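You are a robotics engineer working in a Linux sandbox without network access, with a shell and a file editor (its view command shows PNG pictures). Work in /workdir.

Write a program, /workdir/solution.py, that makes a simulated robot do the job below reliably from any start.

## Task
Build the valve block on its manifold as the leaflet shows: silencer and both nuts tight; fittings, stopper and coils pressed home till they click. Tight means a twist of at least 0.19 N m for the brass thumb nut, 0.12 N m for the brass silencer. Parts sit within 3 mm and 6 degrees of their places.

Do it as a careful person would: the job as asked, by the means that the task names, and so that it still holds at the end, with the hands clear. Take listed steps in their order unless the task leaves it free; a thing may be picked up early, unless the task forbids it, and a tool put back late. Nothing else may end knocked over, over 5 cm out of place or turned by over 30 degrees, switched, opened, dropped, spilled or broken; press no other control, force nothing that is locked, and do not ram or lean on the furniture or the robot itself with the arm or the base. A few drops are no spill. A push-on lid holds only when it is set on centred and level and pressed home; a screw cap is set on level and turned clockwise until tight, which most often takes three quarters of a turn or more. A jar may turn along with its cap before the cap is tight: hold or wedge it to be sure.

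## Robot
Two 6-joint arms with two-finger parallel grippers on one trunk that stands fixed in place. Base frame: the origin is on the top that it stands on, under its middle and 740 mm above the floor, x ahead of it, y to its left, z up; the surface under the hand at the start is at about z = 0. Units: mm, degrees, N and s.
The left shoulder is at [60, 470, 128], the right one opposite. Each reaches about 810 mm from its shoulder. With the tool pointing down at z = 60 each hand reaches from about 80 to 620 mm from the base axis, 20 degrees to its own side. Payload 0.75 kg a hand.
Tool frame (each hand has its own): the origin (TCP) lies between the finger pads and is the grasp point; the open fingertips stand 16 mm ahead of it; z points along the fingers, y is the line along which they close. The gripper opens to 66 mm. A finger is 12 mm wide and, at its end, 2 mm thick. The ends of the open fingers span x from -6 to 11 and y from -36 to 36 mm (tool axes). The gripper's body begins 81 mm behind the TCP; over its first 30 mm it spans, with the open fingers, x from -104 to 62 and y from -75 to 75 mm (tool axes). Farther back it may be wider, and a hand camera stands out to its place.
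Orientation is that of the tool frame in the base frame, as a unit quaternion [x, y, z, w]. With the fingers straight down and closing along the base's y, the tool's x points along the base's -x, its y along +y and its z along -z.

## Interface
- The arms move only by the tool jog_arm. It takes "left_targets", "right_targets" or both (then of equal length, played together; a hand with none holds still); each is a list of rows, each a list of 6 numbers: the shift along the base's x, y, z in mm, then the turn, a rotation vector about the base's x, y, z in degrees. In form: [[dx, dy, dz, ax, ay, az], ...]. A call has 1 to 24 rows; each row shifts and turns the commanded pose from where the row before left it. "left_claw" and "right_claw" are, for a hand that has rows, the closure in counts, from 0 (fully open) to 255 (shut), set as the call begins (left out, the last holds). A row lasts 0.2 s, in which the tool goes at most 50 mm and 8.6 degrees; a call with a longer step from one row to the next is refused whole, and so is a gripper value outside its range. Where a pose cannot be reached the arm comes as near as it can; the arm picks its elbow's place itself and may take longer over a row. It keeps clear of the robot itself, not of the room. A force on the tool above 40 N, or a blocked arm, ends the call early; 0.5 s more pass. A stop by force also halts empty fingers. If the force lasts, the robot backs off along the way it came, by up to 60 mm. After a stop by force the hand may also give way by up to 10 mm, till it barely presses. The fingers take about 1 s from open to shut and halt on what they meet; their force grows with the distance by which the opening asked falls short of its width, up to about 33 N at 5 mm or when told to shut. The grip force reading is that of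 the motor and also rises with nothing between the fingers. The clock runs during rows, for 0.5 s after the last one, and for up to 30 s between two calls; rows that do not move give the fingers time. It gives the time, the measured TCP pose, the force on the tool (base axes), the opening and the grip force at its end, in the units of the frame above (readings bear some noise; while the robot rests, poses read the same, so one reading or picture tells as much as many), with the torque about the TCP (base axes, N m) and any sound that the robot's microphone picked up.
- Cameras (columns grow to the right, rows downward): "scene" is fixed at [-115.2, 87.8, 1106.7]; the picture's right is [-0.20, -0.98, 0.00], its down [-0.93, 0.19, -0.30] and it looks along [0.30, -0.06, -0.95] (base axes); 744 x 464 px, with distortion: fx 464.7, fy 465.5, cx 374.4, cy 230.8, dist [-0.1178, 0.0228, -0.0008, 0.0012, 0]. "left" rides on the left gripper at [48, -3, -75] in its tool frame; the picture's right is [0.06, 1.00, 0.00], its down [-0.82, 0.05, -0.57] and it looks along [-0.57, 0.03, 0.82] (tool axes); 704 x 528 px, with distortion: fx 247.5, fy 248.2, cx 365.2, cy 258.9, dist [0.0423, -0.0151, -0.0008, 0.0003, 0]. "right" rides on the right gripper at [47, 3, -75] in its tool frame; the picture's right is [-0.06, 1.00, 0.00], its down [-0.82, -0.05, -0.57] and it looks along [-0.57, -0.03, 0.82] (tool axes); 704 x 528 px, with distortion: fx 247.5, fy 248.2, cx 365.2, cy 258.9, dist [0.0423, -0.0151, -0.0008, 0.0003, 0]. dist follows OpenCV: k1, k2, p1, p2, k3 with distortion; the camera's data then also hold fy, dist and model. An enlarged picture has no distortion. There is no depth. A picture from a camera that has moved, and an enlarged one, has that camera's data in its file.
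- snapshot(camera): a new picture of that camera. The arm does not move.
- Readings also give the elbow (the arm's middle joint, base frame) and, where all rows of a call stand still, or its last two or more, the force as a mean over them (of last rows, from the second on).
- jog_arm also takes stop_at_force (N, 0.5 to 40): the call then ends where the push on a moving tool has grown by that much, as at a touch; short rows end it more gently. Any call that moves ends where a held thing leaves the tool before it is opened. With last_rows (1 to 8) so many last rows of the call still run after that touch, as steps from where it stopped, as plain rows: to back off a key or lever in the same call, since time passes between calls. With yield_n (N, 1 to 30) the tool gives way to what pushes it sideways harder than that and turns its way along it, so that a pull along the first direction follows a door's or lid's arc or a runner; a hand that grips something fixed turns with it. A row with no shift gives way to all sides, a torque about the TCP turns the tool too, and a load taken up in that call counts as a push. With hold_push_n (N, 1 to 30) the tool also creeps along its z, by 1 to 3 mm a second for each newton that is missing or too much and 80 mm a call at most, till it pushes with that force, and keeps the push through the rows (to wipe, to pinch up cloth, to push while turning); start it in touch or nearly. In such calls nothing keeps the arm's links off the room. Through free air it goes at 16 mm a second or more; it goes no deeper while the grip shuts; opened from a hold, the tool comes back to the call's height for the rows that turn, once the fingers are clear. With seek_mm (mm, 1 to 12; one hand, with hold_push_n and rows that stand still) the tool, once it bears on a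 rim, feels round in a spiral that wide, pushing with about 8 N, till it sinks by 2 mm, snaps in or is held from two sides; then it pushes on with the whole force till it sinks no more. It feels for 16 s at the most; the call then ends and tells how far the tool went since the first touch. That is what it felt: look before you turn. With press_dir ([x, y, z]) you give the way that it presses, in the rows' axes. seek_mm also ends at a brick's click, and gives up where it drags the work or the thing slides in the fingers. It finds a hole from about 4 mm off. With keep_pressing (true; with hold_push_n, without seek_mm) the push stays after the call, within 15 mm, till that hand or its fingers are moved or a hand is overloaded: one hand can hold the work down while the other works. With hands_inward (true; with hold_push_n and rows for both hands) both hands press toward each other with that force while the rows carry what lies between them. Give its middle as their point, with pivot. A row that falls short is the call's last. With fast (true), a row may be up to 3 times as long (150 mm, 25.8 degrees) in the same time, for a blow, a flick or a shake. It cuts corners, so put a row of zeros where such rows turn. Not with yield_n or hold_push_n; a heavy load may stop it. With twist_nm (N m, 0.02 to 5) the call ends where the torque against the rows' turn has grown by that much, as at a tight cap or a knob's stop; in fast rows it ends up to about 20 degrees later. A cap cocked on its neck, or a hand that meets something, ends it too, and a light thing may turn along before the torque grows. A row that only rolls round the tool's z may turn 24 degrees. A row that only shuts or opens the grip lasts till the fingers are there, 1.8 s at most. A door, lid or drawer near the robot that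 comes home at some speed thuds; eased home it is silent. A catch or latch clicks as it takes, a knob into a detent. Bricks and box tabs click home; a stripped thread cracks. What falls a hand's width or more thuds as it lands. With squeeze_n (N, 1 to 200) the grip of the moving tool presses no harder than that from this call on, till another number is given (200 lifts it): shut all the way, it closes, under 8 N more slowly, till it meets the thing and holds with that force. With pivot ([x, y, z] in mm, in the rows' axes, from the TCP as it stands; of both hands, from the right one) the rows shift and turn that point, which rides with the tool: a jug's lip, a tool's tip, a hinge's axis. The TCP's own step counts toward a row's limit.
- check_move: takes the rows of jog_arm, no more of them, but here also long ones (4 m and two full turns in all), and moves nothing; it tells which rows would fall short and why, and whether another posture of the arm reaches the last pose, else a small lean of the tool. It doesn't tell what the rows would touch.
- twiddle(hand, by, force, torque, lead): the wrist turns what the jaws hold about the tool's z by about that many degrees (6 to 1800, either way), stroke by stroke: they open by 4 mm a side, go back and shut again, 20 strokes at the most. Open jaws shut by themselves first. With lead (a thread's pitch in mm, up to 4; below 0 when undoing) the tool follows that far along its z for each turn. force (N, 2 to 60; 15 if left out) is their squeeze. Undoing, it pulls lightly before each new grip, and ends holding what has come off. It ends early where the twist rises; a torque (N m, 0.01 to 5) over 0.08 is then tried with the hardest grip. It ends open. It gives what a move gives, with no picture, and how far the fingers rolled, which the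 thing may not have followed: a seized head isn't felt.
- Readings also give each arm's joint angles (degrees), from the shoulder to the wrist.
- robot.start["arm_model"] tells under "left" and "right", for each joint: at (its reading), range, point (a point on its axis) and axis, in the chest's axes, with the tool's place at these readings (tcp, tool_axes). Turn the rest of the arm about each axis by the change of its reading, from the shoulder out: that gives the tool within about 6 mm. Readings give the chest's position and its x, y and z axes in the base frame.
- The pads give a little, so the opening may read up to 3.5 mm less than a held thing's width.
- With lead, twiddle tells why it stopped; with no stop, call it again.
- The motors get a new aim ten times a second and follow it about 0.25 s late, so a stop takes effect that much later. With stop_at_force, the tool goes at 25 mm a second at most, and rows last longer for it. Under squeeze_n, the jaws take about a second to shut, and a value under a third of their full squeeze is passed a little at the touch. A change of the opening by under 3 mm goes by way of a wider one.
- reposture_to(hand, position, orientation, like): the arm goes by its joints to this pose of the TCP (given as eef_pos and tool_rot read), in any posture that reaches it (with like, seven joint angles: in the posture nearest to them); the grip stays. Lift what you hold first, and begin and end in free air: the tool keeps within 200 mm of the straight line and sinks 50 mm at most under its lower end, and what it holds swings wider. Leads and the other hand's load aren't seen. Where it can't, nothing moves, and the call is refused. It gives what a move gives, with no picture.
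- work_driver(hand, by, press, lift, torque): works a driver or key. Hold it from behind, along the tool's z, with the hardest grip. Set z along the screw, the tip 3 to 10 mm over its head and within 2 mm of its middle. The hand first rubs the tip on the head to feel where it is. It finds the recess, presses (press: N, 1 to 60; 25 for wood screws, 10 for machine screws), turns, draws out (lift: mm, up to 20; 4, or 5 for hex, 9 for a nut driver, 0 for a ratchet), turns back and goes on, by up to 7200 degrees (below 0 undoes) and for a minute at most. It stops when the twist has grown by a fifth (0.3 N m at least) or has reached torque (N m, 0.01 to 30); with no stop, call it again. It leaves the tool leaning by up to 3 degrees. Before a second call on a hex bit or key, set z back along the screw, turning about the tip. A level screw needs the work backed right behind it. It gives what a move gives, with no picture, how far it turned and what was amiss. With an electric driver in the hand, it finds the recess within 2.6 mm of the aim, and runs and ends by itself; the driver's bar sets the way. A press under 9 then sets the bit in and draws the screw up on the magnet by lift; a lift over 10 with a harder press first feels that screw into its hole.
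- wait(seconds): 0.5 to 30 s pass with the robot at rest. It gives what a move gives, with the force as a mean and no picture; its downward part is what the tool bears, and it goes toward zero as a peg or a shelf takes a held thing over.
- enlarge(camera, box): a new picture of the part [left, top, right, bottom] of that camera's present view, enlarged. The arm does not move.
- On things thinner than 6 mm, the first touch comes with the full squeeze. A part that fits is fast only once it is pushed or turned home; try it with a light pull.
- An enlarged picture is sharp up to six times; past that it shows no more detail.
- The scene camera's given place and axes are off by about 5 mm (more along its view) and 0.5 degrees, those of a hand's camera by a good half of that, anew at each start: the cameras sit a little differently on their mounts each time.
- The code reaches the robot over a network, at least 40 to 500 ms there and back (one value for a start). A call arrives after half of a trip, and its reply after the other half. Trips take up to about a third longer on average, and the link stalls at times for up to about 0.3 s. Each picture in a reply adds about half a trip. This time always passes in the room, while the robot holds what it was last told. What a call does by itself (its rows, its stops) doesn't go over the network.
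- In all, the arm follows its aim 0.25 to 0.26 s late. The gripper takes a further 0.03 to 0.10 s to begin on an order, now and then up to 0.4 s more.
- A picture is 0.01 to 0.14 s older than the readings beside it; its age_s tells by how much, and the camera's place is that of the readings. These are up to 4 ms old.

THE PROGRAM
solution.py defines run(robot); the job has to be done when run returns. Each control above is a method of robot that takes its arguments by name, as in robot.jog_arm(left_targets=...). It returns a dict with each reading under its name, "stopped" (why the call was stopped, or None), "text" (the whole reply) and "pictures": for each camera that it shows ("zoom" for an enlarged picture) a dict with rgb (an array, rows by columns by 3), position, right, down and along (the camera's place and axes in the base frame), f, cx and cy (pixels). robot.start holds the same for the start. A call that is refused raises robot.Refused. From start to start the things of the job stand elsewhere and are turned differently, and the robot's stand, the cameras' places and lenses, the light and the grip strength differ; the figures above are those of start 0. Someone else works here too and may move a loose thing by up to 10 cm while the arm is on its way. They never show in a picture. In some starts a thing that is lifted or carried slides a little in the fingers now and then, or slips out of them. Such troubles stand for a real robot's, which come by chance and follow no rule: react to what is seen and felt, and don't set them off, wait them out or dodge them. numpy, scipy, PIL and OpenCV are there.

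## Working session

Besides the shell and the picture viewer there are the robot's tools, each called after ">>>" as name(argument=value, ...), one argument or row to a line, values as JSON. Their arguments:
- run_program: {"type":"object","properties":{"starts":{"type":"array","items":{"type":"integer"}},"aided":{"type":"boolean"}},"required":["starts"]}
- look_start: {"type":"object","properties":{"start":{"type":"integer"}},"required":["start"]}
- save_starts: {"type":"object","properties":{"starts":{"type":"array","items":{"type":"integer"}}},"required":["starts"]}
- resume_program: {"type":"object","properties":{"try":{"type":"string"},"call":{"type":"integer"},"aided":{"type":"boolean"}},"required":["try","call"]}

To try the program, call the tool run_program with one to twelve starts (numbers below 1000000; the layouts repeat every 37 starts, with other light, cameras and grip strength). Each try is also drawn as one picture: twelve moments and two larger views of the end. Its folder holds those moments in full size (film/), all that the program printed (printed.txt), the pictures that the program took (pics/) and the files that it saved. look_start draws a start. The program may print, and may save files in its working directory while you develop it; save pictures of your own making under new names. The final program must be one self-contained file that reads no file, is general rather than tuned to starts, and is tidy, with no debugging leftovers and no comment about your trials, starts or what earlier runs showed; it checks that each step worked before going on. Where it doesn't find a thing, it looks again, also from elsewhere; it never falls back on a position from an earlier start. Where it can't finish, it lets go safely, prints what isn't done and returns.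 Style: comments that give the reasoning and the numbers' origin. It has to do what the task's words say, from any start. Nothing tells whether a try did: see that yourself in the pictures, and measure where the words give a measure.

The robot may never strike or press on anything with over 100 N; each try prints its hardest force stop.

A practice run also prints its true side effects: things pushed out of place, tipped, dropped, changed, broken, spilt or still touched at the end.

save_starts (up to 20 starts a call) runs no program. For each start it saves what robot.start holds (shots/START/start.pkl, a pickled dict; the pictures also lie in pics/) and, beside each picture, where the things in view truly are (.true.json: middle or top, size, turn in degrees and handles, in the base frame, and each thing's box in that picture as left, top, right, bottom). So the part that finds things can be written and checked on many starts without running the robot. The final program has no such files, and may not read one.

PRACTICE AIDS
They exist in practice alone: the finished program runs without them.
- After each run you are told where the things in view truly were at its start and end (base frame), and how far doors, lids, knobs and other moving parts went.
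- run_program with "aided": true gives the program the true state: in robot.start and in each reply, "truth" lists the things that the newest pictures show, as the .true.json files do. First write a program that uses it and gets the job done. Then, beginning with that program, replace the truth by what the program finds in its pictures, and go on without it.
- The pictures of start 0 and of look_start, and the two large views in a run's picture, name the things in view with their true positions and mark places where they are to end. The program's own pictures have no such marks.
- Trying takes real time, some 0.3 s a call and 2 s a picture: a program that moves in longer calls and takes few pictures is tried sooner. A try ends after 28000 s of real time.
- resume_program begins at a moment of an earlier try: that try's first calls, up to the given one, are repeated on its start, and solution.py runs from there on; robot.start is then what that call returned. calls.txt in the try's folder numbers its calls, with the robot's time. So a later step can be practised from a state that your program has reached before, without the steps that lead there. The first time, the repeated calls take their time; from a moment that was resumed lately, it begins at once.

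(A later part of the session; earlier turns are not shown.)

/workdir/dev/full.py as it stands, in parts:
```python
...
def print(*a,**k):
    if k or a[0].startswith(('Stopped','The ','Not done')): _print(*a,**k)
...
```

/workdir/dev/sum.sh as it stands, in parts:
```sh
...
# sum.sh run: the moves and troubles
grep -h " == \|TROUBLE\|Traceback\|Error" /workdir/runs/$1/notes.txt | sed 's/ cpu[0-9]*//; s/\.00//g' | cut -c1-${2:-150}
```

>>> run_program(
  starts=[0,5,18,31,1,3,7,9,10,11,12,13],
)

```text
start 0: the program ran to its end; ended at 1492 s after 1037 calls; force stops 0; side effects: none; picture: runs/020_start0/film.png
truly, at the start (base frame, mm): orange seal plate middle [342.0, 321.0, 4.0], turned -27.0 degrees; orange seal plate middle [527.0, 399.0, 4.0], turned -33.0 degrees; orange seal plate middle [172.0, 171.0, 4.0], turned 77.0 degrees; orange seal plate middle [246.0, 300.0, 4.0], turned -36.0 degrees; blue valve middle [124.0, 231.0, 23.0], turned 111.0 degrees; green valve middle [265.0, 405.0, 23.0], turned -155.0 degrees; yellow valve middle [424.0, 358.0, 23.0], turned 132.0 degrees; white blanking block middle [329.0, 397.0, 14.0], turned -141.0 degrees; clamping strap middle [466.0, 98.0, 5.0], turned 66.0 degrees; black coil middle [190.0, -341.0, 13.0], turned 45.0 degrees; black coil middle [477.0, -221.0, 13.0], turned -146.0 degrees; black coil middle [369.0, -125.0, 13.0], turned -56.0 degrees; brass thumb nut middle [386.0, -319.0, 9.0], turned -30.0 degrees; brass thumb nut middle [236.0, 92.0, 9.0], turned -50.0 degrees; blue air fitting middle [363.0, -221.0, 16.0], turned -173.0 degrees; blue air fitting middle [452.0, -160.0, 16.0], turned -175.0 degrees
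truly, at the end (base frame, mm): orange seal plate middle [361.0, 101.0, 30.0], turned -90.0 degrees; orange seal plate middle [361.0, 143.0, 30.0], turned 90.0 degrees; orange seal plate middle [361.0, 17.0, 30.0], turned -90.0 degrees; blue valve middle [361.0, 143.0, 57.0], turned -90.0 degrees; green valve middle [361.0, 101.0, 57.0], turned -90.0 degrees; yellow valve middle [361.0, 59.0, 57.0], turned -90.0 degrees; white blanking block middle [361.0, 17.0, 48.0], turned 90.0 degrees; clamping strap middle [350.0, 81.0, 67.0], turned 90.0 degrees; black coil middle [377.0, 59.0, 75.0], turned 134.0 degrees; black coil middle [377.0, 101.0, 75.0], turned -42.0 degrees; black coil middle [377.0, 143.0, 75.0], turned 78.0 degrees; brass thumb nut middle [349.0, -20.0, 81.0], turned -28.0 degrees; brass thumb nut middle [349.0, 180.0, 81.0], turned -63.0 degrees; blue air fitting middle [313.0, 143.0, 32.0], turned -147.0 degrees; blue air fitting middle [313.0, 101.0, 32.0], turned -158.0 degrees; blue air fitting middle [313.0, 59.0, 32.0], turned -67.0 degrees
The valve block is built.

start 5: the program ran to its end; ended at 1880 s after 1003 calls; force stops 0; side effects: none; picture: runs/020_start5/film.png
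truly, at the start (base frame, mm): orange seal plate middle [371.0, 115.0, 4.0], turned 173.0 degrees; orange seal plate middle [218.0, -30.0, 4.0], turned -178.0 degrees; orange seal plate middle [368.0, 327.0, 4.0], turned 91.0 degrees; blue valve middle [291.0, 197.0, 23.0], turned 68.0 degrees; green valve middle [638.0, 156.0, 23.0], turned 55.0 degrees; yellow valve middle [175.0, 57.0, 23.0], turned -5.0 degrees; white blanking block middle [259.0, 279.0, 14.0], turned -144.0 degrees; clamping strap middle [490.0, 157.0, 5.0], turned 91.0 degrees; black coil middle [242.0, -226.0, 13.0], turned -50.0 degrees; black coil middle [396.0, -302.0, 13.0], turned -118.0 degrees; black coil middle [121.0, -246.0, 13.0], turned 16.0 degrees; brass thumb nut middle [477.0, -181.0, 9.0], turned 73.0 degrees; brass thumb nut middle [495.0, -284.0, 9.0], turned -118.0 degrees; blue air fitting middle [219.0, -160.0, 16.0], turned -129.0 degrees; blue air fitting middle [362.0, -406.0, 16.0], turned 61.0 degrees; blue air fitting middle [260.0, -152.0, 16.0], turned 1.0 degrees
truly, at the end (base frame, mm): orange seal plate middle [361.0, -183.0, 30.0], turned -90.0 degrees; orange seal plate middle [361.0, -57.0, 30.0], turned 90.0 degrees; orange seal plate middle [361.0, -141.0, 30.0], turned 90.0 degrees; orange seal plate middle [361.0, -99.0, 30.0], turned -90.0 degrees; blue valve middle [361.0, -57.0, 57.0], turned -90.0 degrees; green valve middle [361.0, -99.0, 57.0], turned -91.0 degrees; yellow valve middle [361.0, -141.0, 57.0], turned -90.0 degrees; white blanking block middle [361.0, -183.0, 48.0], turned -90.0 degrees; clamping strap middle [349.0, -121.0, 67.0], turned 90.0 degrees; black coil middle [377.0, -99.0, 75.0], turned -95.0 degrees; black coil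 middle [377.0, -141.0, 75.0], turned -103.0 degrees; black coil middle [377.0, -57.0, 75.0], turned 107.0 degrees; brass thumb nut middle [349.0, -220.0, 81.0], turned -161.0 degrees; blue air fitting middle [313.0, -141.0, 32.0], turned -155.0 degrees; blue air fitting middle [313.0, -99.0, 32.0], turned 92.0 degrees; blue air fitting middle [313.0, -57.0, 32.0], turned 11.0 degrees
The right nut may not be tight: the fingers slipped at 0.19 N m.
The valve block is built.

start 18: the program ran to its end; ended at 1543 s after 1177 calls; force stops 0; side effects: none; picture: runs/020_start18/film.png
truly, at the start (base frame, mm): orange seal plate middle [155.0, -43.0, 4.0], turned 179.0 degrees; orange seal plate middle [177.0, 375.0, 4.0], turned -40.0 degrees; orange seal plate middle [363.0, 205.0, 4.0], turned -60.0 degrees; orange seal plate middle [291.0, 422.0, 4.0], turned -5.0 degrees; blue valve middle [453.0, 269.0, 23.0], turned -64.0 degrees; green valve middle [357.0, 518.0, 23.0], turned 9.0 degrees; yellow valve middle [281.0, 336.0, 23.0], turned 63.0 degrees; white blanking block middle [129.0, 138.0, 14.0], turned 41.0 degrees; clamping strap middle [416.0, -8.0, 5.0], turned -120.0 degrees; black coil middle [390.0, -202.0, 13.0], turned 9.0 degrees; black coil middle [347.0, -203.0, 13.0], turned 63.0 degrees; black coil middle [104.0, -132.0, 13.0], turned -114.0 degrees; brass thumb nut middle [379.0, 127.0, 9.0], turned 64.0 degrees; brass thumb nut middle [355.0, -352.0, 9.0], turned 27.0 degrees; blue air fitting middle [459.0, -239.0, 16.0], turned 158.0 degrees; blue air fitting middle [189.0, -111.0, 16.0], turned -46.0 degrees
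truly, at the end (base frame, mm): orange seal plate middle [311.0, 51.0, 30.0], turned -89.0 degrees; orange seal plate middle [311.0, -33.0, 30.0], turned -90.0 degrees; orange seal plate middle [311.0, 93.0, 30.0], turned -90.0 degrees; orange seal plate middle [311.0, 9.0, 30.0], turned 90.0 degrees; blue valve middle [310.0, 94.0, 57.0], turned -90.0 degrees; green valve middle [311.0, 52.0, 57.0], turned -90.0 degrees; yellow valve middle [311.0, 9.0, 57.0], turned -90.0 degrees; white blanking block middle [311.0, -33.0, 48.0], turned 90.0 degrees; clamping strap middle [299.0, 29.0, 67.0], turned -90.0 degrees; black coil middle [327.0, 9.0, 75.0], turned -39.0 degrees; black coil middle [326.0, 94.0, 75.0], turned 151.0 degrees; black coil middle [327.0, 52.0, 75.0], turned -24.0 degrees; brass thumb nut middle [299.0, 130.0, 81.0], turned -27.0 degrees; brass thumb nut middle [299.0, -70.0, 81.0], turned 26.0 degrees; blue air fitting middle [263.0, 9.0, 32.0], turned 158.0 degrees; blue air fitting middle [263.0, 93.0, 32.0], turned -46.0 degrees
The valve block is built.

start 31: the program ran to its end; ended at 1865 s after 1144 calls; force stops 0; side effects: none; picture: runs/020_start31/film.png
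truly, at the start (base frame, mm): orange seal plate middle [170.0, -284.0, 4.0], turned 5.0 degrees; orange seal plate middle [85.0, 97.0, 4.0], turned -165.0 degrees; orange seal plate middle [373.0, -8.0, 4.0], turned -154.0 degrees; orange seal plate middle [235.0, 269.0, 4.0], turned -90.0 degrees; blue valve middle [140.0, 277.0, 23.0], turned -168.0 degrees; green valve middle [138.0, 10.0, 23.0], turned 106.0 degrees; yellow valve middle [23.0, 242.0, 23.0], turned 11.0 degrees; white blanking block middle [254.0, 146.0, 14.0], turned -124.0 degrees; clamping strap middle [422.0, 240.0, 5.0], turned -154.0 degrees; black coil middle [385.0, -230.0, 13.0], turned -77.0 degrees; black coil middle [401.0, -171.0, 13.0], turned 147.0 degrees; black coil middle [298.0, -581.0, 13.0], turned -21.0 degrees; brass thumb nut middle [122.0, -163.0, 9.0], turned -122.0 degrees; brass thumb nut middle [22.0, -263.0, 9.0], turned 65.0 degrees; blue air fitting middle [359.0, -149.0, 16.0], turned 160.0 degrees; blue air fitting middle [298.0, -387.0, 8.0], turned 93.0 degrees
truly, at the end (base frame, mm): orange seal plate middle [261.0, -57.0, 30.0], turned 90.0 degrees; orange seal plate middle [261.0, -183.0, 30.0], turned -90.0 degrees; orange seal plate middle [261.0, -99.0, 30.0], turned 90.0 degrees; orange seal plate middle [261.0, -141.0, 30.0], turned 90.0 degrees; blue valve middle [261.0, -57.0, 57.0], turned -90.0 degrees; green valve middle [261.0, -99.0, 57.0], turned -90.0 degrees; yellow valve middle [261.0, -141.0, 57.0], turned -90.0 degrees; white blanking block middle [261.0, -183.0, 48.0], turned -90.0 degrees; clamping strap middle [248.0, -119.0, 67.0], turned 90.0 degrees; black coil middle [277.0, -99.0, 75.0], turned -166.0 degrees; black coil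 middle [277.0, -141.0, 75.0], turned -3.0 degrees; black coil middle [277.0, -57.0, 75.0], turned -179.0 degrees; brass thumb nut middle [249.0, -20.0, 81.0], turned -168.0 degrees; brass thumb nut middle [249.0, -220.0, 81.0], turned -24.0 degrees; blue air fitting middle [213.0, -57.0, 32.0], turned -171.0 degrees; blue air fitting middle [213.0, -141.0, 32.0], turned 143.0 degrees
The valve block is built.

start 1: the program ran to its end; ended at 1014 s after 712 calls; force stops 0; side effects: none; picture: runs/020_start1/film.png
truly, at the start (base frame, mm): orange seal plate middle [105.0, -90.0, 4.0], turned -147.0 degrees; orange seal plate middle [378.0, 60.0, 4.0], turned 33.0 degrees; orange seal plate middle [296.0, 321.0, 4.0], turned -149.0 degrees; orange seal plate middle [494.0, 224.0, 4.0], turned -150.0 degrees; blue valve middle [172.0, 379.0, 23.0], turned 55.0 degrees; green valve middle [370.0, 212.0, 23.0], turned -2.0 degrees; yellow valve middle [218.0, 146.0, 23.0], turned -71.0 degrees; white blanking block middle [255.0, 72.0, 14.0], turned 99.0 degrees; clamping strap middle [428.0, 220.0, 5.0], turned -91.0 degrees; black coil middle [394.0, -100.0, 13.0], turned 124.0 degrees; black coil middle [155.0, -324.0, 13.0], turned -154.0 degrees; black coil middle [108.0, -324.0, 13.0], turned 164.0 degrees; brass thumb nut middle [198.0, -92.0, 9.0], turned -8.0 degrees; brass thumb nut middle [338.0, -291.0, 9.0], turned 14.0 degrees; blue air fitting middle [343.0, -353.0, 16.0], turned -42.0 degrees; blue air fitting middle [173.0, -53.0, 16.0], turned -169.0 degrees
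truly, at the end (base frame, mm): orange seal plate middle [311.0, -49.0, 30.0], turned -90.0 degrees; orange seal plate middle [311.0, -133.0, 30.0], turned 90.0 degrees; orange seal plate middle [311.0, -7.0, 30.0], turned -90.0 degrees; orange seal plate middle [311.0, -91.0, 30.0], turned -90.0 degrees; blue valve middle [311.0, -7.0, 57.0], turned -90.0 degrees; green valve middle [311.0, -49.0, 57.0], turned -90.0 degrees; yellow valve middle [311.0, -91.0, 57.0], turned -89.0 degrees; white blanking block middle [311.0, -133.0, 48.0], turned 90.0 degrees; clamping strap middle [288.0, -71.0, 67.0], turned -83.0 degrees; black coil middle [394.0, -100.0, 13.0], turned 124.0 degrees; black coil middle [155.0, -324.0, 13.0], turned -154.0 degrees; black coil middle [108.0, -324.0, 13.0], turned 164.0 degrees; brass thumb nut middle [198.0, -92.0, 9.0], turned -8.0 degrees; brass thumb nut middle [338.0, -291.0, 9.0], turned 14.0 degrees; blue air fitting middle [263.0, -49.0, 32.0], turned 10.0 degrees; blue air fitting middle [263.0, -7.0, 32.0], turned -172.0 degrees
Stopped: the strap could not be fitted.
Not done: strap, left nut, right nut, coil 1, coil 2, coil 3.

start 3: the program ran to its end; ended at 970 s after 888 calls; force stops 0; side effects: none; picture: runs/020_start3/film.png
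truly, at the start (base frame, mm): orange seal plate middle [179.0, -2.0, 4.0], turned -66.0 degrees; orange seal plate middle [421.0, 30.0, 4.0], turned 72.0 degrees; orange seal plate middle [58.0, 321.0, 4.0], turned 100.0 degrees; orange seal plate middle [92.0, 51.0, 4.0], turned -119.0 degrees; blue valve middle [209.0, 266.0, 23.0], turned 46.0 degrees; green valve middle [285.0, 291.0, 23.0], turned 36.0 degrees; yellow valve middle [322.0, 163.0, 23.0], turned 19.0 degrees; white blanking block middle [230.0, 84.0, 14.0], turned -57.0 degrees; clamping strap middle [419.0, 212.0, 5.0], turned -80.0 degrees; black coil middle [330.0, -328.0, 13.0], turned -18.0 degrees; black coil middle [385.0, -385.0, 13.0], turned 73.0 degrees; black coil middle [88.0, -147.0, 13.0], turned -170.0 degrees; brass thumb nut middle [424.0, -161.0, 9.0], turned -9.0 degrees; brass thumb nut middle [155.0, -136.0, 9.0], turned 105.0 degrees; blue air fitting middle [421.0, -45.0, 16.0], turned -85.0 degrees; blue air fitting middle [186.0, -74.0, 16.0], turned -115.0 degrees
truly, at the end (base frame, mm): orange seal plate middle [311.0, -7.0, 30.0], turned 90.0 degrees; orange seal plate middle [311.0, -49.0, 30.0], turned 91.0 degrees; orange seal plate middle [311.0, -91.0, 30.0], turned -90.0 degrees; orange seal plate middle [311.0, -133.0, 30.0], turned -90.0 degrees; blue valve middle [311.0, -7.0, 57.0], turned -90.0 degrees; green valve middle [311.0, -49.0, 57.0], turned -91.0 degrees; yellow valve middle [311.0, -91.0, 57.0], turned -90.0 degrees; white blanking block middle [311.0, -133.0, 48.0], turned -90.0 degrees; clamping strap middle [310.0, -71.0, 78.0], turned -96.0 degrees; black coil middle [330.0, -328.0, 13.0], turned -18.0 degrees; black coil middle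 [385.0, -385.0, 13.0], turned 73.0 degrees; black coil middle [88.0, -147.0, 13.0], turned -170.0 degrees; brass thumb nut middle [174.0, -63.0, 9.0], turned 24.0 degrees; brass thumb nut middle [155.0, -136.0, 9.0], turned 105.0 degrees; blue air fitting middle [263.0, -91.0, 32.0], turned -71.0 degrees; blue air fitting middle [263.0, -7.0, 32.0], turned -129.0 degrees
Stopped: the strap could not be fitted.
Not done: strap, left nut, right nut, coil 1, coil 2, coil 3.

start 7: the program ran to its end; ended at 1671 s after 1089 calls; force stops 0; side effects: none; picture: runs/020_start7/film.png
truly, at the start (base frame, mm): orange seal plate middle [127.0, 280.0, 4.0], turned -59.0 degrees; orange seal plate middle [228.0, 378.0, 4.0], turned -142.0 degrees; orange seal plate middle [328.0, 9.0, 4.0], turned -54.0 degrees; orange seal plate middle [49.0, 182.0, 4.0], turned 63.0 degrees; blue valve middle [284.0, 255.0, 23.0], turned -78.0 degrees; green valve middle [130.0, 78.0, 23.0], turned -110.0 degrees; yellow valve middle [274.0, 461.0, 23.0], turned 141.0 degrees; white blanking block middle [265.0, 171.0, 14.0], turned -100.0 degrees; clamping strap middle [394.0, 70.0, 5.0], turned -94.0 degrees; black coil middle [69.0, -61.0, 13.0], turned -45.0 degrees; black coil middle [66.0, -323.0, 13.0], turned -4.0 degrees; black coil middle [305.0, -361.0, 13.0], turned -143.0 degrees; brass thumb nut middle [175.0, -1.0, 9.0], turned 170.0 degrees; brass thumb nut middle [536.0, -235.0, 9.0], turned -88.0 degrees; blue air fitting middle [452.0, -202.0, 16.0], turned 58.0 degrees; blue air fitting middle [363.0, -195.0, 16.0], turned 63.0 degrees
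truly, at the end (base frame, mm): orange seal plate middle [261.0, -41.0, 30.0], turned 90.0 degrees; orange seal plate middle [261.0, 43.0, 30.0], turned -90.0 degrees; orange seal plate middle [261.0, -83.0, 30.0], turned -90.0 degrees; orange seal plate middle [261.0, 1.0, 30.0], turned 90.0 degrees; blue valve middle [261.0, 43.0, 57.0], turned -90.0 degrees; green valve middle [261.0, 1.0, 57.0], turned -91.0 degrees; yellow valve middle [261.0, -41.0, 57.0], turned -90.0 degrees; white blanking block middle [261.0, -83.0, 48.0], turned -90.0 degrees; clamping strap middle [249.0, -19.0, 67.0], turned -90.0 degrees; black coil middle [277.0, -41.0, 75.0], turned -17.0 degrees; black coil middle [277.0, 1.0, 75.0], turned -95.0 degrees; black coil middle [277.0, 43.0, 75.0], turned 7.0 degrees; brass thumb nut middle [249.0, 80.0, 81.0], turned 19.0 degrees; brass thumb nut middle [249.0, -120.0, 81.0], turned 8.0 degrees; blue air fitting middle [213.0, -41.0, 32.0], turned -125.0 degrees; blue air fitting middle [213.0, 43.0, 32.0], turned 97.0 degrees
The right nut may not be tight: the fingers slipped at 0.13 N m.
The valve block is built.

start 9: the program ran to its end; ended at 1938 s after 1078 calls; force stops 0; side effects: none; picture: runs/020_start9/film.png
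truly, at the start (base frame, mm): orange seal plate middle [444.0, 246.0, 4.0], turned -94.0 degrees; orange seal plate middle [394.0, 318.0, 4.0], turned 87.0 degrees; orange seal plate middle [199.0, -24.0, 4.0], turned 102.0 degrees; blue valve middle [501.0, -130.0, 23.0], turned 15.0 degrees; green valve middle [479.0, -22.0, 23.0], turned -161.0 degrees; yellow valve middle [258.0, 105.0, 23.0], turned 15.0 degrees; white blanking block middle [386.0, 168.0, 14.0], turned -154.0 degrees; clamping strap middle [238.0, 329.0, 5.0], turned -26.0 degrees; black coil middle [198.0, -439.0, 13.0], turned 18.0 degrees; black coil middle [248.0, -221.0, 13.0], turned 135.0 degrees; black coil middle [403.0, -294.0, 13.0], turned 3.0 degrees; brass thumb nut middle [492.0, -302.0, 9.0], turned -64.0 degrees; brass thumb nut middle [446.0, -192.0, 9.0], turned 112.0 degrees; blue air fitting middle [340.0, -306.0, 16.0], turned -149.0 degrees; blue air fitting middle [608.0, -313.0, 16.0], turned -82.0 degrees; blue air fitting middle [346.0, -256.0, 22.0], turned 97.0 degrees
truly, at the end (base frame, mm): orange seal plate middle [361.0, -183.0, 30.0], turned 90.0 degrees; orange seal plate middle [361.0, -141.0, 30.0], turned -90.0 degrees; orange seal plate middle [361.0, -99.0, 30.0], turned -90.0 degrees; orange seal plate middle [361.0, -57.0, 30.0], turned 90.0 degrees; blue valve middle [361.0, -57.0, 57.0], turned -90.0 degrees; green valve middle [361.0, -99.0, 57.0], turned -91.0 degrees; yellow valve middle [361.0, -141.0, 57.0], turned -89.0 degrees; white blanking block middle [361.0, -183.0, 48.0], turned -90.0 degrees; clamping strap middle [348.0, -120.0, 67.0], turned -90.0 degrees; black coil middle [377.0, -141.0, 75.0], turned 3.0 degrees; black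 coil middle [377.0, -57.0, 75.0], turned -105.0 degrees; black coil middle [377.0, -99.0, 75.0], turned 18.0 degrees; brass thumb nut middle [349.0, -220.0, 81.0], turned -111.0 degrees; blue air fitting middle [313.0, -57.0, 32.0], turned -103.0 degrees; blue air fitting middle [313.0, -141.0, 32.0], turned 123.0 degrees; blue air fitting middle [313.0, -99.0, 32.0], turned 83.0 degrees
The valve block is built.

start 10: the program ran to its end; ended at 1762 s after 1024 calls; force stops 0; side effects: none; picture: runs/020_start10/film.png
truly, at the start (base frame, mm): orange seal plate middle [166.0, 8.0, 4.0], turned -22.0 degrees; orange seal plate middle [221.0, 312.0, 4.0], turned 79.0 degrees; orange seal plate middle [161.0, 130.0, 4.0], turned -85.0 degrees; orange seal plate middle [508.0, 244.0, 4.0], turned 48.0 degrees; blue valve middle [219.0, 417.0, 23.0], turned -2.0 degrees; green valve middle [183.0, 213.0, 23.0], turned -63.0 degrees; yellow valve middle [407.0, 29.0, 23.0], turned 8.0 degrees; white blanking block middle [243.0, 140.0, 14.0], turned -18.0 degrees; clamping strap middle [310.0, 367.0, 5.0], turned -101.0 degrees; black coil middle [386.0, -315.0, 13.0], turned 23.0 degrees; black coil middle [111.0, -302.0, 13.0], turned -41.0 degrees; black coil middle [296.0, -266.0, 13.0], turned -24.0 degrees; brass thumb nut middle [443.0, -447.0, 9.0], turned -177.0 degrees; brass thumb nut middle [389.0, -234.0, 9.0], turned -12.0 degrees; blue air fitting middle [366.0, -73.0, 16.0], turned 136.0 degrees; blue air fitting middle [379.0, -416.0, 16.0], turned -16.0 degrees
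truly, at the end (base frame, mm): orange seal plate middle [312.0, -7.0, 30.0], turned -90.0 degrees; orange seal plate middle [311.0, -49.0, 30.0], turned 91.0 degrees; orange seal plate middle [311.0, -91.0, 30.0], turned 89.0 degrees; orange seal plate middle [311.0, -133.0, 30.0], turned -91.0 degrees; blue valve middle [311.0, -7.0, 57.0], turned -90.0 degrees; green valve middle [311.0, -49.0, 57.0], turned -90.0 degrees; yellow valve middle [311.0, -91.0, 57.0], turned -90.0 degrees; white blanking block middle [311.0, -133.0, 48.0], turned 91.0 degrees; clamping strap middle [298.0, -69.0, 67.0], turned -90.0 degrees; black coil middle [327.0, -49.0, 75.0], turned 38.0 degrees; black coil middle [327.0, -91.0, 75.0], turned -116.0 degrees; black coil middle [327.0, -7.0, 75.0], turned 94.0 degrees; brass thumb nut middle [299.0, 30.0, 81.0], turned 107.0 degrees; brass thumb nut middle [299.0, -170.0, 81.0], turned 177.0 degrees; blue air fitting middle [263.0, -91.0, 32.0], turned -179.0 degrees; blue air fitting middle [263.0, -7.0, 32.0], turned 52.0 degrees
The valve block is built.

start 11: the program ran to its end; ended at 1463 s after 975 calls; force stops 0; side effects: none; picture: runs/020_start11/film.png
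truly, at the start (base frame, mm): orange seal plate middle [256.0, -49.0, 4.0], turned 154.0 degrees; orange seal plate middle [246.0, 38.0, 4.0], turned -128.0 degrees; orange seal plate middle [485.0, -44.0, 4.0], turned -84.0 degrees; orange seal plate middle [214.0, 352.0, 4.0], turned -106.0 degrees; blue valve middle [392.0, 335.0, 23.0], turned 126.0 degrees; green valve middle [221.0, 430.0, 23.0], turned 175.0 degrees; yellow valve middle [496.0, 269.0, 23.0], turned -162.0 degrees; white blanking block middle [179.0, 270.0, 14.0], turned -11.0 degrees; clamping strap middle [343.0, 182.0, 5.0], turned 41.0 degrees; black coil middle [455.0, -188.0, 13.0], turned -109.0 degrees; black coil middle [122.0, -102.0, 13.0], turned 131.0 degrees; black coil middle [517.0, -273.0, 13.0], turned -165.0 degrees; brass thumb nut middle [219.0, -317.0, 9.0], turned -81.0 degrees; brass thumb nut middle [192.0, -75.0, 9.0], turned 54.0 degrees; blue air fitting middle [383.0, -204.0, 16.0], turned -90.0 degrees; blue air fitting middle [394.0, -316.0, 16.0], turned 179.0 degrees
truly, at the end (base frame, mm): orange seal plate middle [361.0, 1.0, 30.0], turned -90.0 degrees; orange seal plate middle [361.0, -83.0, 30.0], turned 91.0 degrees; orange seal plate middle [361.0, 43.0, 30.0], turned -90.0 degrees; blue valve middle [361.0, 43.0, 57.0], turned -90.0 degrees; green valve middle [361.0, 1.0, 57.0], turned -90.0 degrees; yellow valve middle [361.0, -41.0, 57.0], turned -90.0 degrees; white blanking block middle [361.0, -82.0, 48.0], turned -90.0 degrees; clamping strap middle [348.0, -20.0, 67.0], turned -90.0 degrees; black coil middle [377.0, 1.0, 75.0], turned 94.0 degrees; black coil middle [377.0, 43.0, 75.0], turned 146.0 degrees; black coil middle [377.0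, -41.0, 75.0], turned 18.0 degrees; brass thumb nut middle [349.0, -120.0, 81.0], turned -109.0 degrees; brass thumb nut middle [349.0, 80.0, 81.0], turned 43.0 degrees; blue air fitting middle [313.0, 43.0, 32.0], turned -61.0 degrees; blue air fitting middle [313.0, 1.0, 32.0], turned -137.0 degrees; blue air fitting middle [313.0, -41.0, 32.0], turned -66.0 degrees
The valve block is built.

start 12: the program ran to its end; ended at 639 s after 1174 calls; force stops 0; side effects: none; picture: runs/020_start12/film.png
truly, at the start (base frame, mm): orange seal plate middle [337.0, 32.0, 4.0], turned 153.0 degrees; orange seal plate middle [234.0, 458.0, 4.0], turned -98.0 degrees; orange seal plate middle [268.0, 274.0, 4.0], turned -111.0 degrees; orange seal plate middle [68.0, 80.0, 4.0], turned -139.0 degrees; blue valve middle [179.0, 276.0, 23.0], turned 29.0 degrees; green valve middle [12.0, 274.0, 23.0], turned -150.0 degrees; yellow valve middle [181.0, 378.0, 23.0], turned -116.0 degrees; white blanking block middle [94.0, -39.0, 14.0], turned -45.0 degrees; clamping strap middle [358.0, 243.0, 5.0], turned -91.0 degrees; black coil middle [303.0, -173.0, 13.0], turned -166.0 degrees; black coil middle [108.0, -150.0, 13.0], turned -3.0 degrees; black coil middle [241.0, -308.0, 13.0], turned 129.0 degrees; brass thumb nut middle [415.0, -3.0, 9.0], turned 127.0 degrees; brass thumb nut middle [9.0, -246.0, 9.0], turned 102.0 degrees; blue air fitting middle [315.0, -438.0, 16.0], turned 42.0 degrees; blue air fitting middle [174.0, -425.0, 16.0], turned 172.0 degrees
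truly, at the end (base frame, mm): orange seal plate middle [337.0, 32.0, 4.0], turned 153.0 degrees; orange seal plate middle [234.0, 458.0, 4.0], turned -98.0 degrees; orange seal plate middle [268.0, 274.0, 4.0], turned -111.0 degrees; orange seal plate middle [68.0, 80.0, 4.0], turned -139.0 degrees; blue valve middle [179.0, 276.0, 23.0], turned 29.0 degrees; green valve middle [12.0, 274.0, 23.0], turned -150.0 degrees; yellow valve middle [181.0, 378.0, 23.0], turned -116.0 degrees; white blanking block middle [350.0, -86.0, 14.0], turned 1.0 degrees; clamping strap middle [358.0, 243.0, 5.0], turned -91.0 degrees; black coil middle [303.0, -173.0, 13.0], turned -166.0 degrees; black coil middle [108.0, -150.0, 13.0], turned -3.0 degrees; black coil middle [241.0, -308.0, 13.0], turned 129.0 degrees; brass thumb nut middle [415.0, -3.0, 9.0], turned 127.0 degrees; brass thumb nut middle [9.0, -246.0, 9.0], turned 102.0 degrees; blue air fitting middle [213.0, 1.0, 32.0], turned 115.0 degrees; blue air fitting middle [213.0, -41.0, 32.0], turned -172.0 degrees
Stopped: the stopper could not be fitted.
Not done: stopper, seal 1, seal 2, seal 3, seal 4, blue valve, green valve, yellow valve, blanking block, strap, left nut, right nut, coil 1, coil 2, coil 3.

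start 13: the program ran to its end; ended at 1625 s after 992 calls; force stops 0; side effects: none; picture: runs/020_start13/film.png
truly, at the start (base frame, mm): orange seal plate middle [150.0, 58.0, 4.0], turned 159.0 degrees; orange seal plate middle [314.0, 307.0, 4.0], turned 38.0 degrees; orange seal plate middle [175.0, 255.0, 4.0], turned 171.0 degrees; orange seal plate middle [393.0, 461.0, 4.0], turned -30.0 degrees; blue valve middle [325.0, 420.0, 23.0], turned -137.0 degrees; green valve middle [371.0, 202.0, 23.0], turned -14.0 degrees; yellow valve middle [414.0, 306.0, 23.0], turned -88.0 degrees; white blanking block middle [437.0, 235.0, 14.0], turned 175.0 degrees; clamping strap middle [476.0, 236.0, 5.0], turned -91.0 degrees; black coil middle [360.0, -227.0, 13.0], turned 2.0 degrees; black coil middle [240.0, -5.0, 13.0], turned -96.0 degrees; black coil middle [561.0, -237.0, 13.0], turned -19.0 degrees; brass thumb nut middle [449.0, 25.0, 9.0], turned 58.0 degrees; brass thumb nut middle [418.0, -293.0, 9.0], turned -153.0 degrees; blue air fitting middle [225.0, -171.0, 16.0], turned -165.0 degrees; blue air fitting middle [481.0, -331.0, 16.0], turned -84.0 degrees
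truly, at the end (base frame, mm): orange seal plate middle [361.0, -41.0, 30.0], turned 90.0 degrees; orange seal plate middle [361.0, 43.0, 30.0], turned 90.0 degrees; orange seal plate middle [361.0, 1.0, 30.0], turned -90.0 degrees; orange seal plate middle [361.0, -83.0, 30.0], turned -89.0 degrees; blue valve middle [361.0, 43.0, 57.0], turned -90.0 degrees; green valve middle [361.0, 1.0, 57.0], turned -90.0 degrees; yellow valve middle [361.0, -41.0, 57.0], turned -91.0 degrees; white blanking block middle [361.0, -83.0, 48.0], turned -90.0 degrees; clamping strap middle [349.0, -19.0, 67.0], turned -90.0 degrees; black coil middle [377.0, 1.0, 75.0], turned -45.0 degrees; black coil middle [377.0, 43.0, 75.0], turned -51.0 degrees; black coil middle [377.0, -41.0, 75.0], turned -94.0 degrees; brass thumb nut middle [349.0, 80.0, 81.0], turned 18.0 degrees; brass thumb nut middle [349.0, -120.0, 81.0], turned -151.0 degrees; blue air fitting middle [313.0, 1.0, 32.0], turned -150.0 degrees; blue air fitting middle [313.0, 43.0, 32.0], turned -35.0 degrees
The left nut may not be tight: the fingers slipped at 0.17 N m.
The valve block is built.
```

```bash
cd /workdir; for r in 0 5 18 31 1 3 7 9 10 11 12 13; do echo "--- $r $(tail -1 runs/020_start$r/notes.txt | cut -d' ' -f1-3)"; grep -h "TROUBLE\|Traceback\|Error" runs/020_start$r/notes.txt | cut -c1-130 | sed 's/ cpu[0-9]*//; s/TROUBLE //' | awk '{k=$0; sub(/^c[0-9]+ t[0-9]+ /,"",k); if(k!=p) print; else n++; p=k} END{if(n) print "  (+" n " repeats)"}' | head -14; done
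```

```text
--- 0 c1035 t1485 cpu69
--- 5 c1001 t1873 cpu63
c536 t994 the yellow valve slipped out of the fingers
--- 18 c1175 t1535 cpu55
--- 31 c1142 t1858 cpu65
--- 1 c710 t1007 cpu66
c607 t880 the strap has slid too far in the fingers
c609 t884 again the strap slipped out of the fingers
c703 t999 no strap was found
c710 t1007 no hand can get at the strap
  (+9 repeats)
--- 3 c886 t923 cpu91
c722 t866 the strap has slid too far in the fingers
c725 t872 again the strap slipped out of the fingers
c787 t923 no hand can get at the strap
  (+9 repeats)
--- 7 c1087 t1664 cpu62
c93 t146 the silencer is gone from its place
c802 t1280 the thumb nut did not go in
--- 9 c1076 t1931 cpu69
--- 10 c1022 t1754 cpu61
--- 11 c973 t1456 cpu59
c908 t1355 the coil is gone from its place
--- 12 c1172 t557 cpu73
c328 t443 the right arm was stopped on its way: the pose is out of its reach
c702 t557 no hand can get at the stopper
  (+13 repeats)
--- 13 c989 t1614 cpu64
c402 t611 the seal is gone from its place
```

```bash
cd /workdir; for r in 0 5 18 31 1 3 7 9 10 11 12 13; do echo "--- $r grip $(grep -h gripped runs/020_start$r/notes.txt | awk '{print $NF}' | sort -n | awk '{a[NR]=$1} END{print a[int(NR/2)]}')"; grep -h " twists " runs/020_start$r/notes.txt | python3 -c "
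import sys,re
for l in sys.stdin:
    b=re.findall(r'\[([^\]]*)\]',l);w=l.split()
    idle=[float(x) for x in b[0].split()]
    print(w[0],w[4],w[5],'idle %.2f'%(sum(idle)/len(idle)),'n',len(idle),'proofs',[' '.join(x.split()) for x in b[2:]])
"; done
```

```text
--- 0 grip 33.00
c239 left 48 idle 0.09 n 25 proofs ['0.32 0.05', '0.17 0.28 0.26']
c748 left 324 idle 0.09 n 9 proofs ['0.46 0.28 0.19']
c884 right 324 idle 0.10 n 13 proofs ['0.54 0.21 0.18 0.19 0.21 0.16 0.16']
--- 5 grip 23.90
c241 left 48 idle 0.11 n 26 proofs ['1.37 0.06', '1.14 0.04', '0.32 0.04', '0.17 0.06', '-0.07 0.24 0.24']
c767 right 324 idle 0.11 n 10 proofs ['0.62 0.18 0.17 0.23']
c932 right 324 idle 0.09 n 18 proofs ['1.62 0.03', '0.19 0.07', '0.07 0.22 0.2 0.08', '-0.06 0.19 0.17 0.16 0.17 0.15 0.17']
--- 18 grip 33.00
c212 left 48 idle 0.09 n 25 proofs ['0.91 0.31 0.31']
c725 left 324 idle 0.10 n 13 proofs ['0.45 0.15 0.22 0.23 0.14 0.16 0.28']
c844 right 324 idle 0.11 n 11 proofs ['0.7 0.16 0.19 0.21 0.26']
--- 31 grip 29.10
c245 left 48 idle 0.11 n 25 proofs ['-0.15 0.21 0.21']
c882 left 324 idle 0.12 n 11 proofs ['0.69 0.21 0.23 0.21 0.26']
c991 right 324 idle 0.09 n 9 proofs ['0.56 0.3 0.2']
--- 1 grip 19.90
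c219 right 52 idle 0.09 n 24 proofs ['-0.15 0.17 0.21']
--- 3 grip 33.00
c228 left 48 idle 0.10 n 25 proofs ['-0.78 0.2 0.22']
--- 7 grip 22.10
c253 left 48 idle 0.09 n 25 proofs ['-0.2 0.22 0.17']
c750 left 324 idle 0.08 n 14 proofs ['0.51 0.09', '0.39 0.19 0.15 0.22 0.14 0.19 0.17']
c955 right 324 idle 0.12 n 15 proofs ['6.24 -0.01', '5.94 0.02', '0.41 0.13 0.11 0.11 0.12 0.12 0.12']
--- 9 grip 31.90
c259 left 48 idle 0.11 n 26 proofs ['-0.34 0.28 0.3']
c887 right 324 idle 0.10 n 12 proofs ['-0.09 0.23 0.19 0.19 0.23 0.24']
c1001 right 324 idle 0.12 n 10 proofs ['0.35 0.21 0.21 0.31']
--- 10 grip 27.00
c227 left 48 idle 0.11 n 25 proofs ['-0.51 0.23 0.17']
c795 left 324 idle 0.09 n 10 proofs ['4.26 0.04', '0.53 0.24 0.18']
c945 right 324 idle 0.09 n 15 proofs ['1.72 0.02', '0.55 0.04', '0.1 0.22 0.16 0.18 0.17 0.16 0.15']
--- 11 grip 33.00
c247 left 48 idle 0.11 n 26 proofs ['-0.85 0.07', '-1. 0.17 0.24']
c721 left 324 idle 0.10 n 9 proofs ['0.52 0.29 0.21']
c833 right 324 idle 0.10 n 10 proofs ['1.1 0.06', '0.71 0.28 0.34']
--- 12 grip 21.70
c269 left 48 idle 0.10 n 25 proofs ['0.62 0.22 0.21']
--- 13 grip 29.80
c270 left 48 idle 0.07 n 25 proofs ['-0.17 0.19 0.27']
c775 left 324 idle 0.10 n 13 proofs ['0.44 0.16 0.17 0.15 0.17 0.13 0.16']
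c910 right 324 idle 0.07 n 13 proofs ['-0.01 0.23 0.19 0.16 0.19 0.13 0.18']
```

```bash
cd /workdir; grep " twist \| home " runs/019_start0/notes.txt | cut -c1-230 | sed 's/ cpu[0-9]*//'
```

```text
c8 t900 twist 328 23 0.24 {} went 327.29 walk [-0.16  0.04  0.62] o 24.80 tw 0.13 None None
c12 t907 home [-0.2  -0.02 -0.4 ] 24.90 32.90
c13 t910 twist 328 23 0.24 {} went 327.00 walk [ 0.03 -0.09  0.61] o 24.90 tw 0.15 None None
c17 t917 home [-0.17 -0.13  0.01] 25.00 33.10
c18 t920 twist 328 23 0.24 {} went 326.48 walk [-0.17 -0.04  0.76] o 25.00 tw 0.15 None None
c22 t928 home [ 0.42 -0.26 -0.41] 24.70 33.10
c23 t931 twist 328 23 0.24 {} went 326.67 walk [-0.3  -0.33  0.6 ] o 24.70 tw 0.15 None None
c27 t938 home [-0.16 -0.27  0.09] 24.90 33.10
c28 t941 twist 328 23 0.24 {} went 327.03 walk [ 0.06 -0.09  0.55] o 24.80 tw 0.09 None None
c32 t948 home [-0.5  -0.13  0.  ] 24.50 32.60
c33 t952 twist 328 23 0.24 {} went 327.10 walk [0.04 0.11 0.49] o 24.00 tw 0.18 None None
c37 t958 home [-0.34 -0.41 -0.5 ] 24.40 32.80
c38 t964 twist 144 6 0.24 {} went 143.65 walk [0.22 0.09 0.26] o 24.40 tw 0.10 None None
c42 t969 home [-0.47 -0.21 -0.42] 24.70 33.10
c43 t977 twist 144 6 0.24 {} went 142.41 walk [ 0.21 -0.03  0.2 ] o 25.10 tw -0.05 stopped in row 24 (left hand): the torque grew by the amount asked; the commanded pose is now the measured one None
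c49 t984 home [-0.06 -0.08  0.51] 25.10 32.50
c50 t990 twist 20 2 0.25 {} went 18.11 walk [ 0.73 -0.02  0.16] o 24.40 tw -0.21 stopped in row 10 (left hand): the torque grew by the amount asked; the commanded pose is now the measured one None
c55 t995 home [ 0.12 -0.22  1.39] 25.00 32.80
c56 t999 twist 20 2 0.35 {} went 18.68 walk [-0.04  0.12 -0.09] o 24.20 tw 0.45 None None
c60 t1003 home [-0.57 -0.18  0.98] 25.20 32.90
c61 t1007 twist 20 2 0.45 {} went 18.09 walk [ 0.36 -0.05 -0.19] o 24.60 tw 0.52 None None
c65 t1011 home [ 0.43 -0.01  1.1 ] 25.10 32.70
c66 t1014 twist 20 2 0.60 {} went 18.33 walk [ 0.37  0.22 -0.1 ] o 24.50 tw 0.40 None None
c70 t1018 home [ 0.67 -0.1   0.94] 24.90 32.70
c71 t1020 twist 20 5 0.30 {} went 18.52 walk [-1.14 -0.03  0.17] o 24.40 tw 0.42 None None
c75 t1024 home [0.36 0.06 0.6 ] 25.00 33.20
c76 t1026 twist 20 5 0.22 {} went 18.40 walk [ 0.12  0.15 -0.02] o 24.40 tw 0.02 stopped in row 4 (left hand): the torque grew by the amount asked; the commanded pose is now the measured one None
c82 t1032 home [ 0.31 -0.33  1.74] 25.10 19.00
c83 t1037 twist 20 2 0.25 {} went 19.40 walk [-0.09  0.18 -0.15] o 24.40 tw 0.26 None None
c87 t1041 home [ 0.07 -0.33 -0.  ] 25.30 19.10
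c88 t1045 twist 20 2 0.35 {} went 18.90 walk [-0.78  0.28  0.01] o 24.80 tw 0.35 None None
c92 t1049 home [ 1.17 -0.18  0.28] 25.10 19.00
c93 t1052 twist 20 2 0.45 {} went 19.37 walk [-1.12  0.17 -0.01] o 24.70 tw 0.26 None None
c97 t1056 home [ 0.64 -0.25 -0.04] 25.40 19.20
c98 t1059 twist 20 2 0.60 {} went 19.07 walk [-0.33  0.16 -0.27] o 24.60 tw 0.28 None None
c102 t1063 home [-0.5  -0.15  0.56] 25.10 19.30
c103 t1065 twist 20 5 0.30 {} went 19.46 walk [-0.22 -0.06 -0.07] o 24.50 tw 0.34 None None
c107 t1069 home [-0.35 -0.19  0.49] 24.90 19.20
c108 t1071 twist 20 5 0.22 {} went 18.90 walk [-0.6  -0.16 -0.08] o 24.80 tw 0.30 None None
```

```bash
cd /workdir/dev; cat calls.py; python3 calls.py 020_start7 925 956 | cut -c1-200; grep -h " twists " ../runs/020_start7/notes.txt | tail -1
```

```text
# calls.py run a b: pose, twist and stops of calls
from draw import *
import sys
R=Run(sys.argv[1])
for i in range(int(sys.argv[2]),int(sys.argv[3])+1):
    n,k,r=R.log[i]
    if 'left_opening' not in r: print(i,n);continue
    h='left' if any(x.startswith('left') for x in k) else 'right' if any(x.startswith('right') for x in k) else h
    a=R.A[h];a.read(r);T=a.true_pose();rows=np.array(k.get(h+'_targets',[[0]*6]))
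    print(i,n[:4],h[0],len(rows),rows.sum(0).round(1),'claw',k.get(h+'_claw'),'o',a.opening,carry(inv(R.M),T[:3,3]).round(1),'q5 %.0f'%a.q[5],'F',a.force,'tw %.2f'%-(a.torque@T[:3,2]),r.get('heard',''),(r['stopped'] or '')[:60])
925 jog_ r 4 [ 0.   0.   0.   0.1 -0.1 -7. ] claw 255 o 24.6 [-10.6 -99.   70.1] q5 -139 F [ 0.5 -0.2  0.7] tw 0.32  
926 jog_ r 1 [0. 0. 0. 0. 0. 0.] claw 124 o 33.4 [-11.3 -99.7  70.2] q5 -139 F [ 0.7  1.3 -0.3] tw 0.16  
927 jog_ r 5 [ 0.   0.   0.  -0.3  0.2 21. ] claw 124 o 33.4 [ -11.6 -100.1   70.2] q5 -160 F [ 1.5  1.6 -0.5] tw 0.12  
928 jog_ r 1 [0. 0. 0. 0. 0. 0.] claw 255 o 25.2 [-12.2 -99.2  70.1] q5 -160 F [ 1.9  2.9 -0.4] tw 0.17  
929 jog_ r 4 [ 0.   0.   0.   0.1 -0.1 -7. ] claw 255 o 24.7 [-11.4 -99.   70.2] q5 -153 F [ 1.6  2.6 -1.5] tw 0.17  
930 jog_ r 4 [ 0.   0.   0.   0.1 -0.1 -7. ] claw 255 o 24.7 [-11.8 -99.2  70.3] q5 -146 F [ 2.5  2.  -0.3] tw 0.23  
931 jog_ r 4 [ 0.   0.   0.   0.1 -0.1 -7. ] claw 255 o 24.6 [-10.9 -99.   70.3] q5 -139 F [2.  0.3 0. ] tw 0.30  
932 jog_ r 1 [0. 0. 0. 0. 0. 0.] claw 124 o 33.4 [-11.6 -99.8  70.5] q5 -139 F [ 0.2 -0.3 -1.4] tw 0.14  
933 jog_ r 5 [ 0.   0.   0.  -0.3  0.2 21. ] claw 124 o 33.4 [ -11.8 -100.    70.6] q5 -160 F [-0.7 -3.5 -2.2] tw 0.15  
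934 jog_ r 1 [0. 0. 0. 0. 0. 0.] claw 255 o 25.0 [-12.5 -99.3  70.7] q5 -160 F [-1.2 -3.   0.3] tw 0.14  
935 jog_ r 4 [ 0.   0.   0.   0.1 -0.1 -7. ] claw 255 o 24.7 [-11.4 -99.   70.8] q5 -153 F [ 0.5 -0.1  1.2] tw 0.15  
936 jog_ r 4 [ 0.   0.   0.   0.1 -0.1 -7. ] claw 255 o 24.3 [-11.2 -99.1  70.8] q5 -146 F [-1.9 -4.5  1. ] tw 0.22  
937 jog_ r 4 [ 0.   0.   0.   0.1 -0.1 -7. ] claw 255 o 24.4 [-10.9 -99.1  70.9] q5 -140 F [-0.2 -2.   0.7] tw 0.36  
938 jog_ r 1 [0. 0. 0. 0. 0. 0.] claw 124 o 33.5 [-11.9 -99.8  71. ] q5 -139 F [-1.7 -3.5 -2.5] tw 0.12  
939 jog_ r 5 [ 0.   0.   0.  -0.3  0.2 21. ] claw 124 o 33.5 [-11.2 -98.7  70.8] q5 -160 F [-0.1 -1.6 -0.4] tw 0.10  
940 jog_ r 1 [0. 0. 0. 0. 0. 0.] claw 255 o 24.9 [-11.6 -98.5  70.9] q5 -160 F [-2.6 -5.  -0.4] tw 0.14  
941 jog_ r 4 [ 0.   0.   0.   0.1 -0.1 -7. ] claw 255 o 24.5 [-10.7 -98.6  71.3] q5 -153 F [1.4 2.1 0. ] tw 0.18  
942 jog_ r 4 [ 0.   0.   0.   0.1 -0.1 -7. ] claw 255 o 24.4 [-11.2 -99.2  71. ] q5 -147 F [ 0.4  0.9 -2.7] tw 0.25  
943 jog_ r 4 [ 0.   0.   0.   0.1 -0.1 -7. ] claw 255 o 24.4 [-10.4 -99.   71. ] q5 -140 F [-0.7 -3.2  0.2] tw 0.31  
944 jog_ r 1 [0. 0. 0. 0. 0. 0.] claw 124 o 33.5 [-10.9 -99.3  71.1] q5 -139 F [-1.4 -2.5 -1.2] tw 0.12  
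945 jog_ r 5 [ 0.   0.   0.  -0.3  0.2 21. ] claw 124 o 33.5 [-10.8 -99.3  71.4] q5 -160 F [ 1.8  1.8 -0.7] tw 0.12  
946 jog_ r 1 [0. 0. 0. 0. 0. 0.] claw 255 o 25.2 [-11.9 -99.   71.3] q5 -160 F [-1.3 -2.5 -0.8] tw 0.05  
947 jog_ r 4 [ 0.   0.   0.   0.1 -0.1 -7. ] claw 255 o 24.7 [-11.1 -99.1  71.5] q5 -153 F [-1.6 -2.9 -0.1] tw 0.17  
948 jog_ r 4 [ 0.   0.   0.   0.1 -0.1 -7. ] claw 255 o 24.7 [-11.  -99.1  71.5] q5 -146 F [2.1 2.2 1.1] tw 0.25  
949 jog_ r 4 [ 0.   0.   0.   0.1 -0.1 -7. ] claw 255 o 24.7 [-10.8 -99.1  71.6] q5 -139 F [ 0.2 -1.3  0.5] tw 0.33  
950 jog_ r 1 [0. 0. 0. 0. 0. 0.] claw 124 o 33.4 [-11.  -99.   71.5] q5 -139 F [-1.1 -1.6  0.7] tw 0.14  
951 jog_ r 5 [ 0.   0.   0.  -0.3  0.2 21. ] claw 124 o 33.4 [-11.4 -99.   71.5] q5 -160 F [1.9 0.7 0.8] tw 0.14  
952 jog_ r 1 [0. 0. 0. 0. 0. 0.] claw 255 o 25.1 [-11.7 -99.   71.5] q5 -160 F [1.3 2.1 0.2] tw 0.14  
953 jog_ r 4 [ 0.   0.   0.   0.1 -0.1 -7. ] claw 255 o 24.7 [-10.5 -98.4  71.4] q5 -154 F [ 2.2  3.1 -0.2] tw 0.21  
954 jog_ r 4 [ 0.   0.   0.   0.1 -0.1 -7. ] claw 255 o 24.1 [-10.9 -98.8  71.5] q5 -146 F [ 0.9  0.5 -0.6] tw 0.24  
955 jog_ r 4 [ 0.   0.   0.   0.1 -0.1 -7. ] claw 255 o 24.5 [-10.8 -98.8  71.5] q5 -140 F [0.8 0.2 0.2] tw 0.30  
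956 jog_ r 1 [0. 0. 0. 0. 0. 0.] claw 124 o 33.4 [-11.5 -99.4  71.4] q5 -139 F [-0.7 -1.4 -0.8] tw 0.16  
c955 t1540 cpu57 twists right 324 [0.13 0.16 0.08 0.12 0.12 0.09 0.14 0.12 0.15 0.13 0.12 0.15 0.1  0.12 0.14] [ 1.91 -0.07  0.82] 0.05 [ 6.24 -0.01] 0.06 [5.94 0.02] 0.07 0.05 0.07 0.05 0.02 0.08 0.04 0.03 0.07 0.03 0.09 0.05 0.06 0.07 0.06 0.05 0.05 0.04 0.03 0.02 0.05 0.02 0.07 0.04 0.08 0.01 0.03 0.03 -0.00 0.01 -0.00 0.01 0.02 0.01 0.05 -0.01 -0.02 0.05 0.06 -0.01 0.04 0.04 0.13 [0.41 0.13 0.11 0.11 0.12 0.12 0.12]
```

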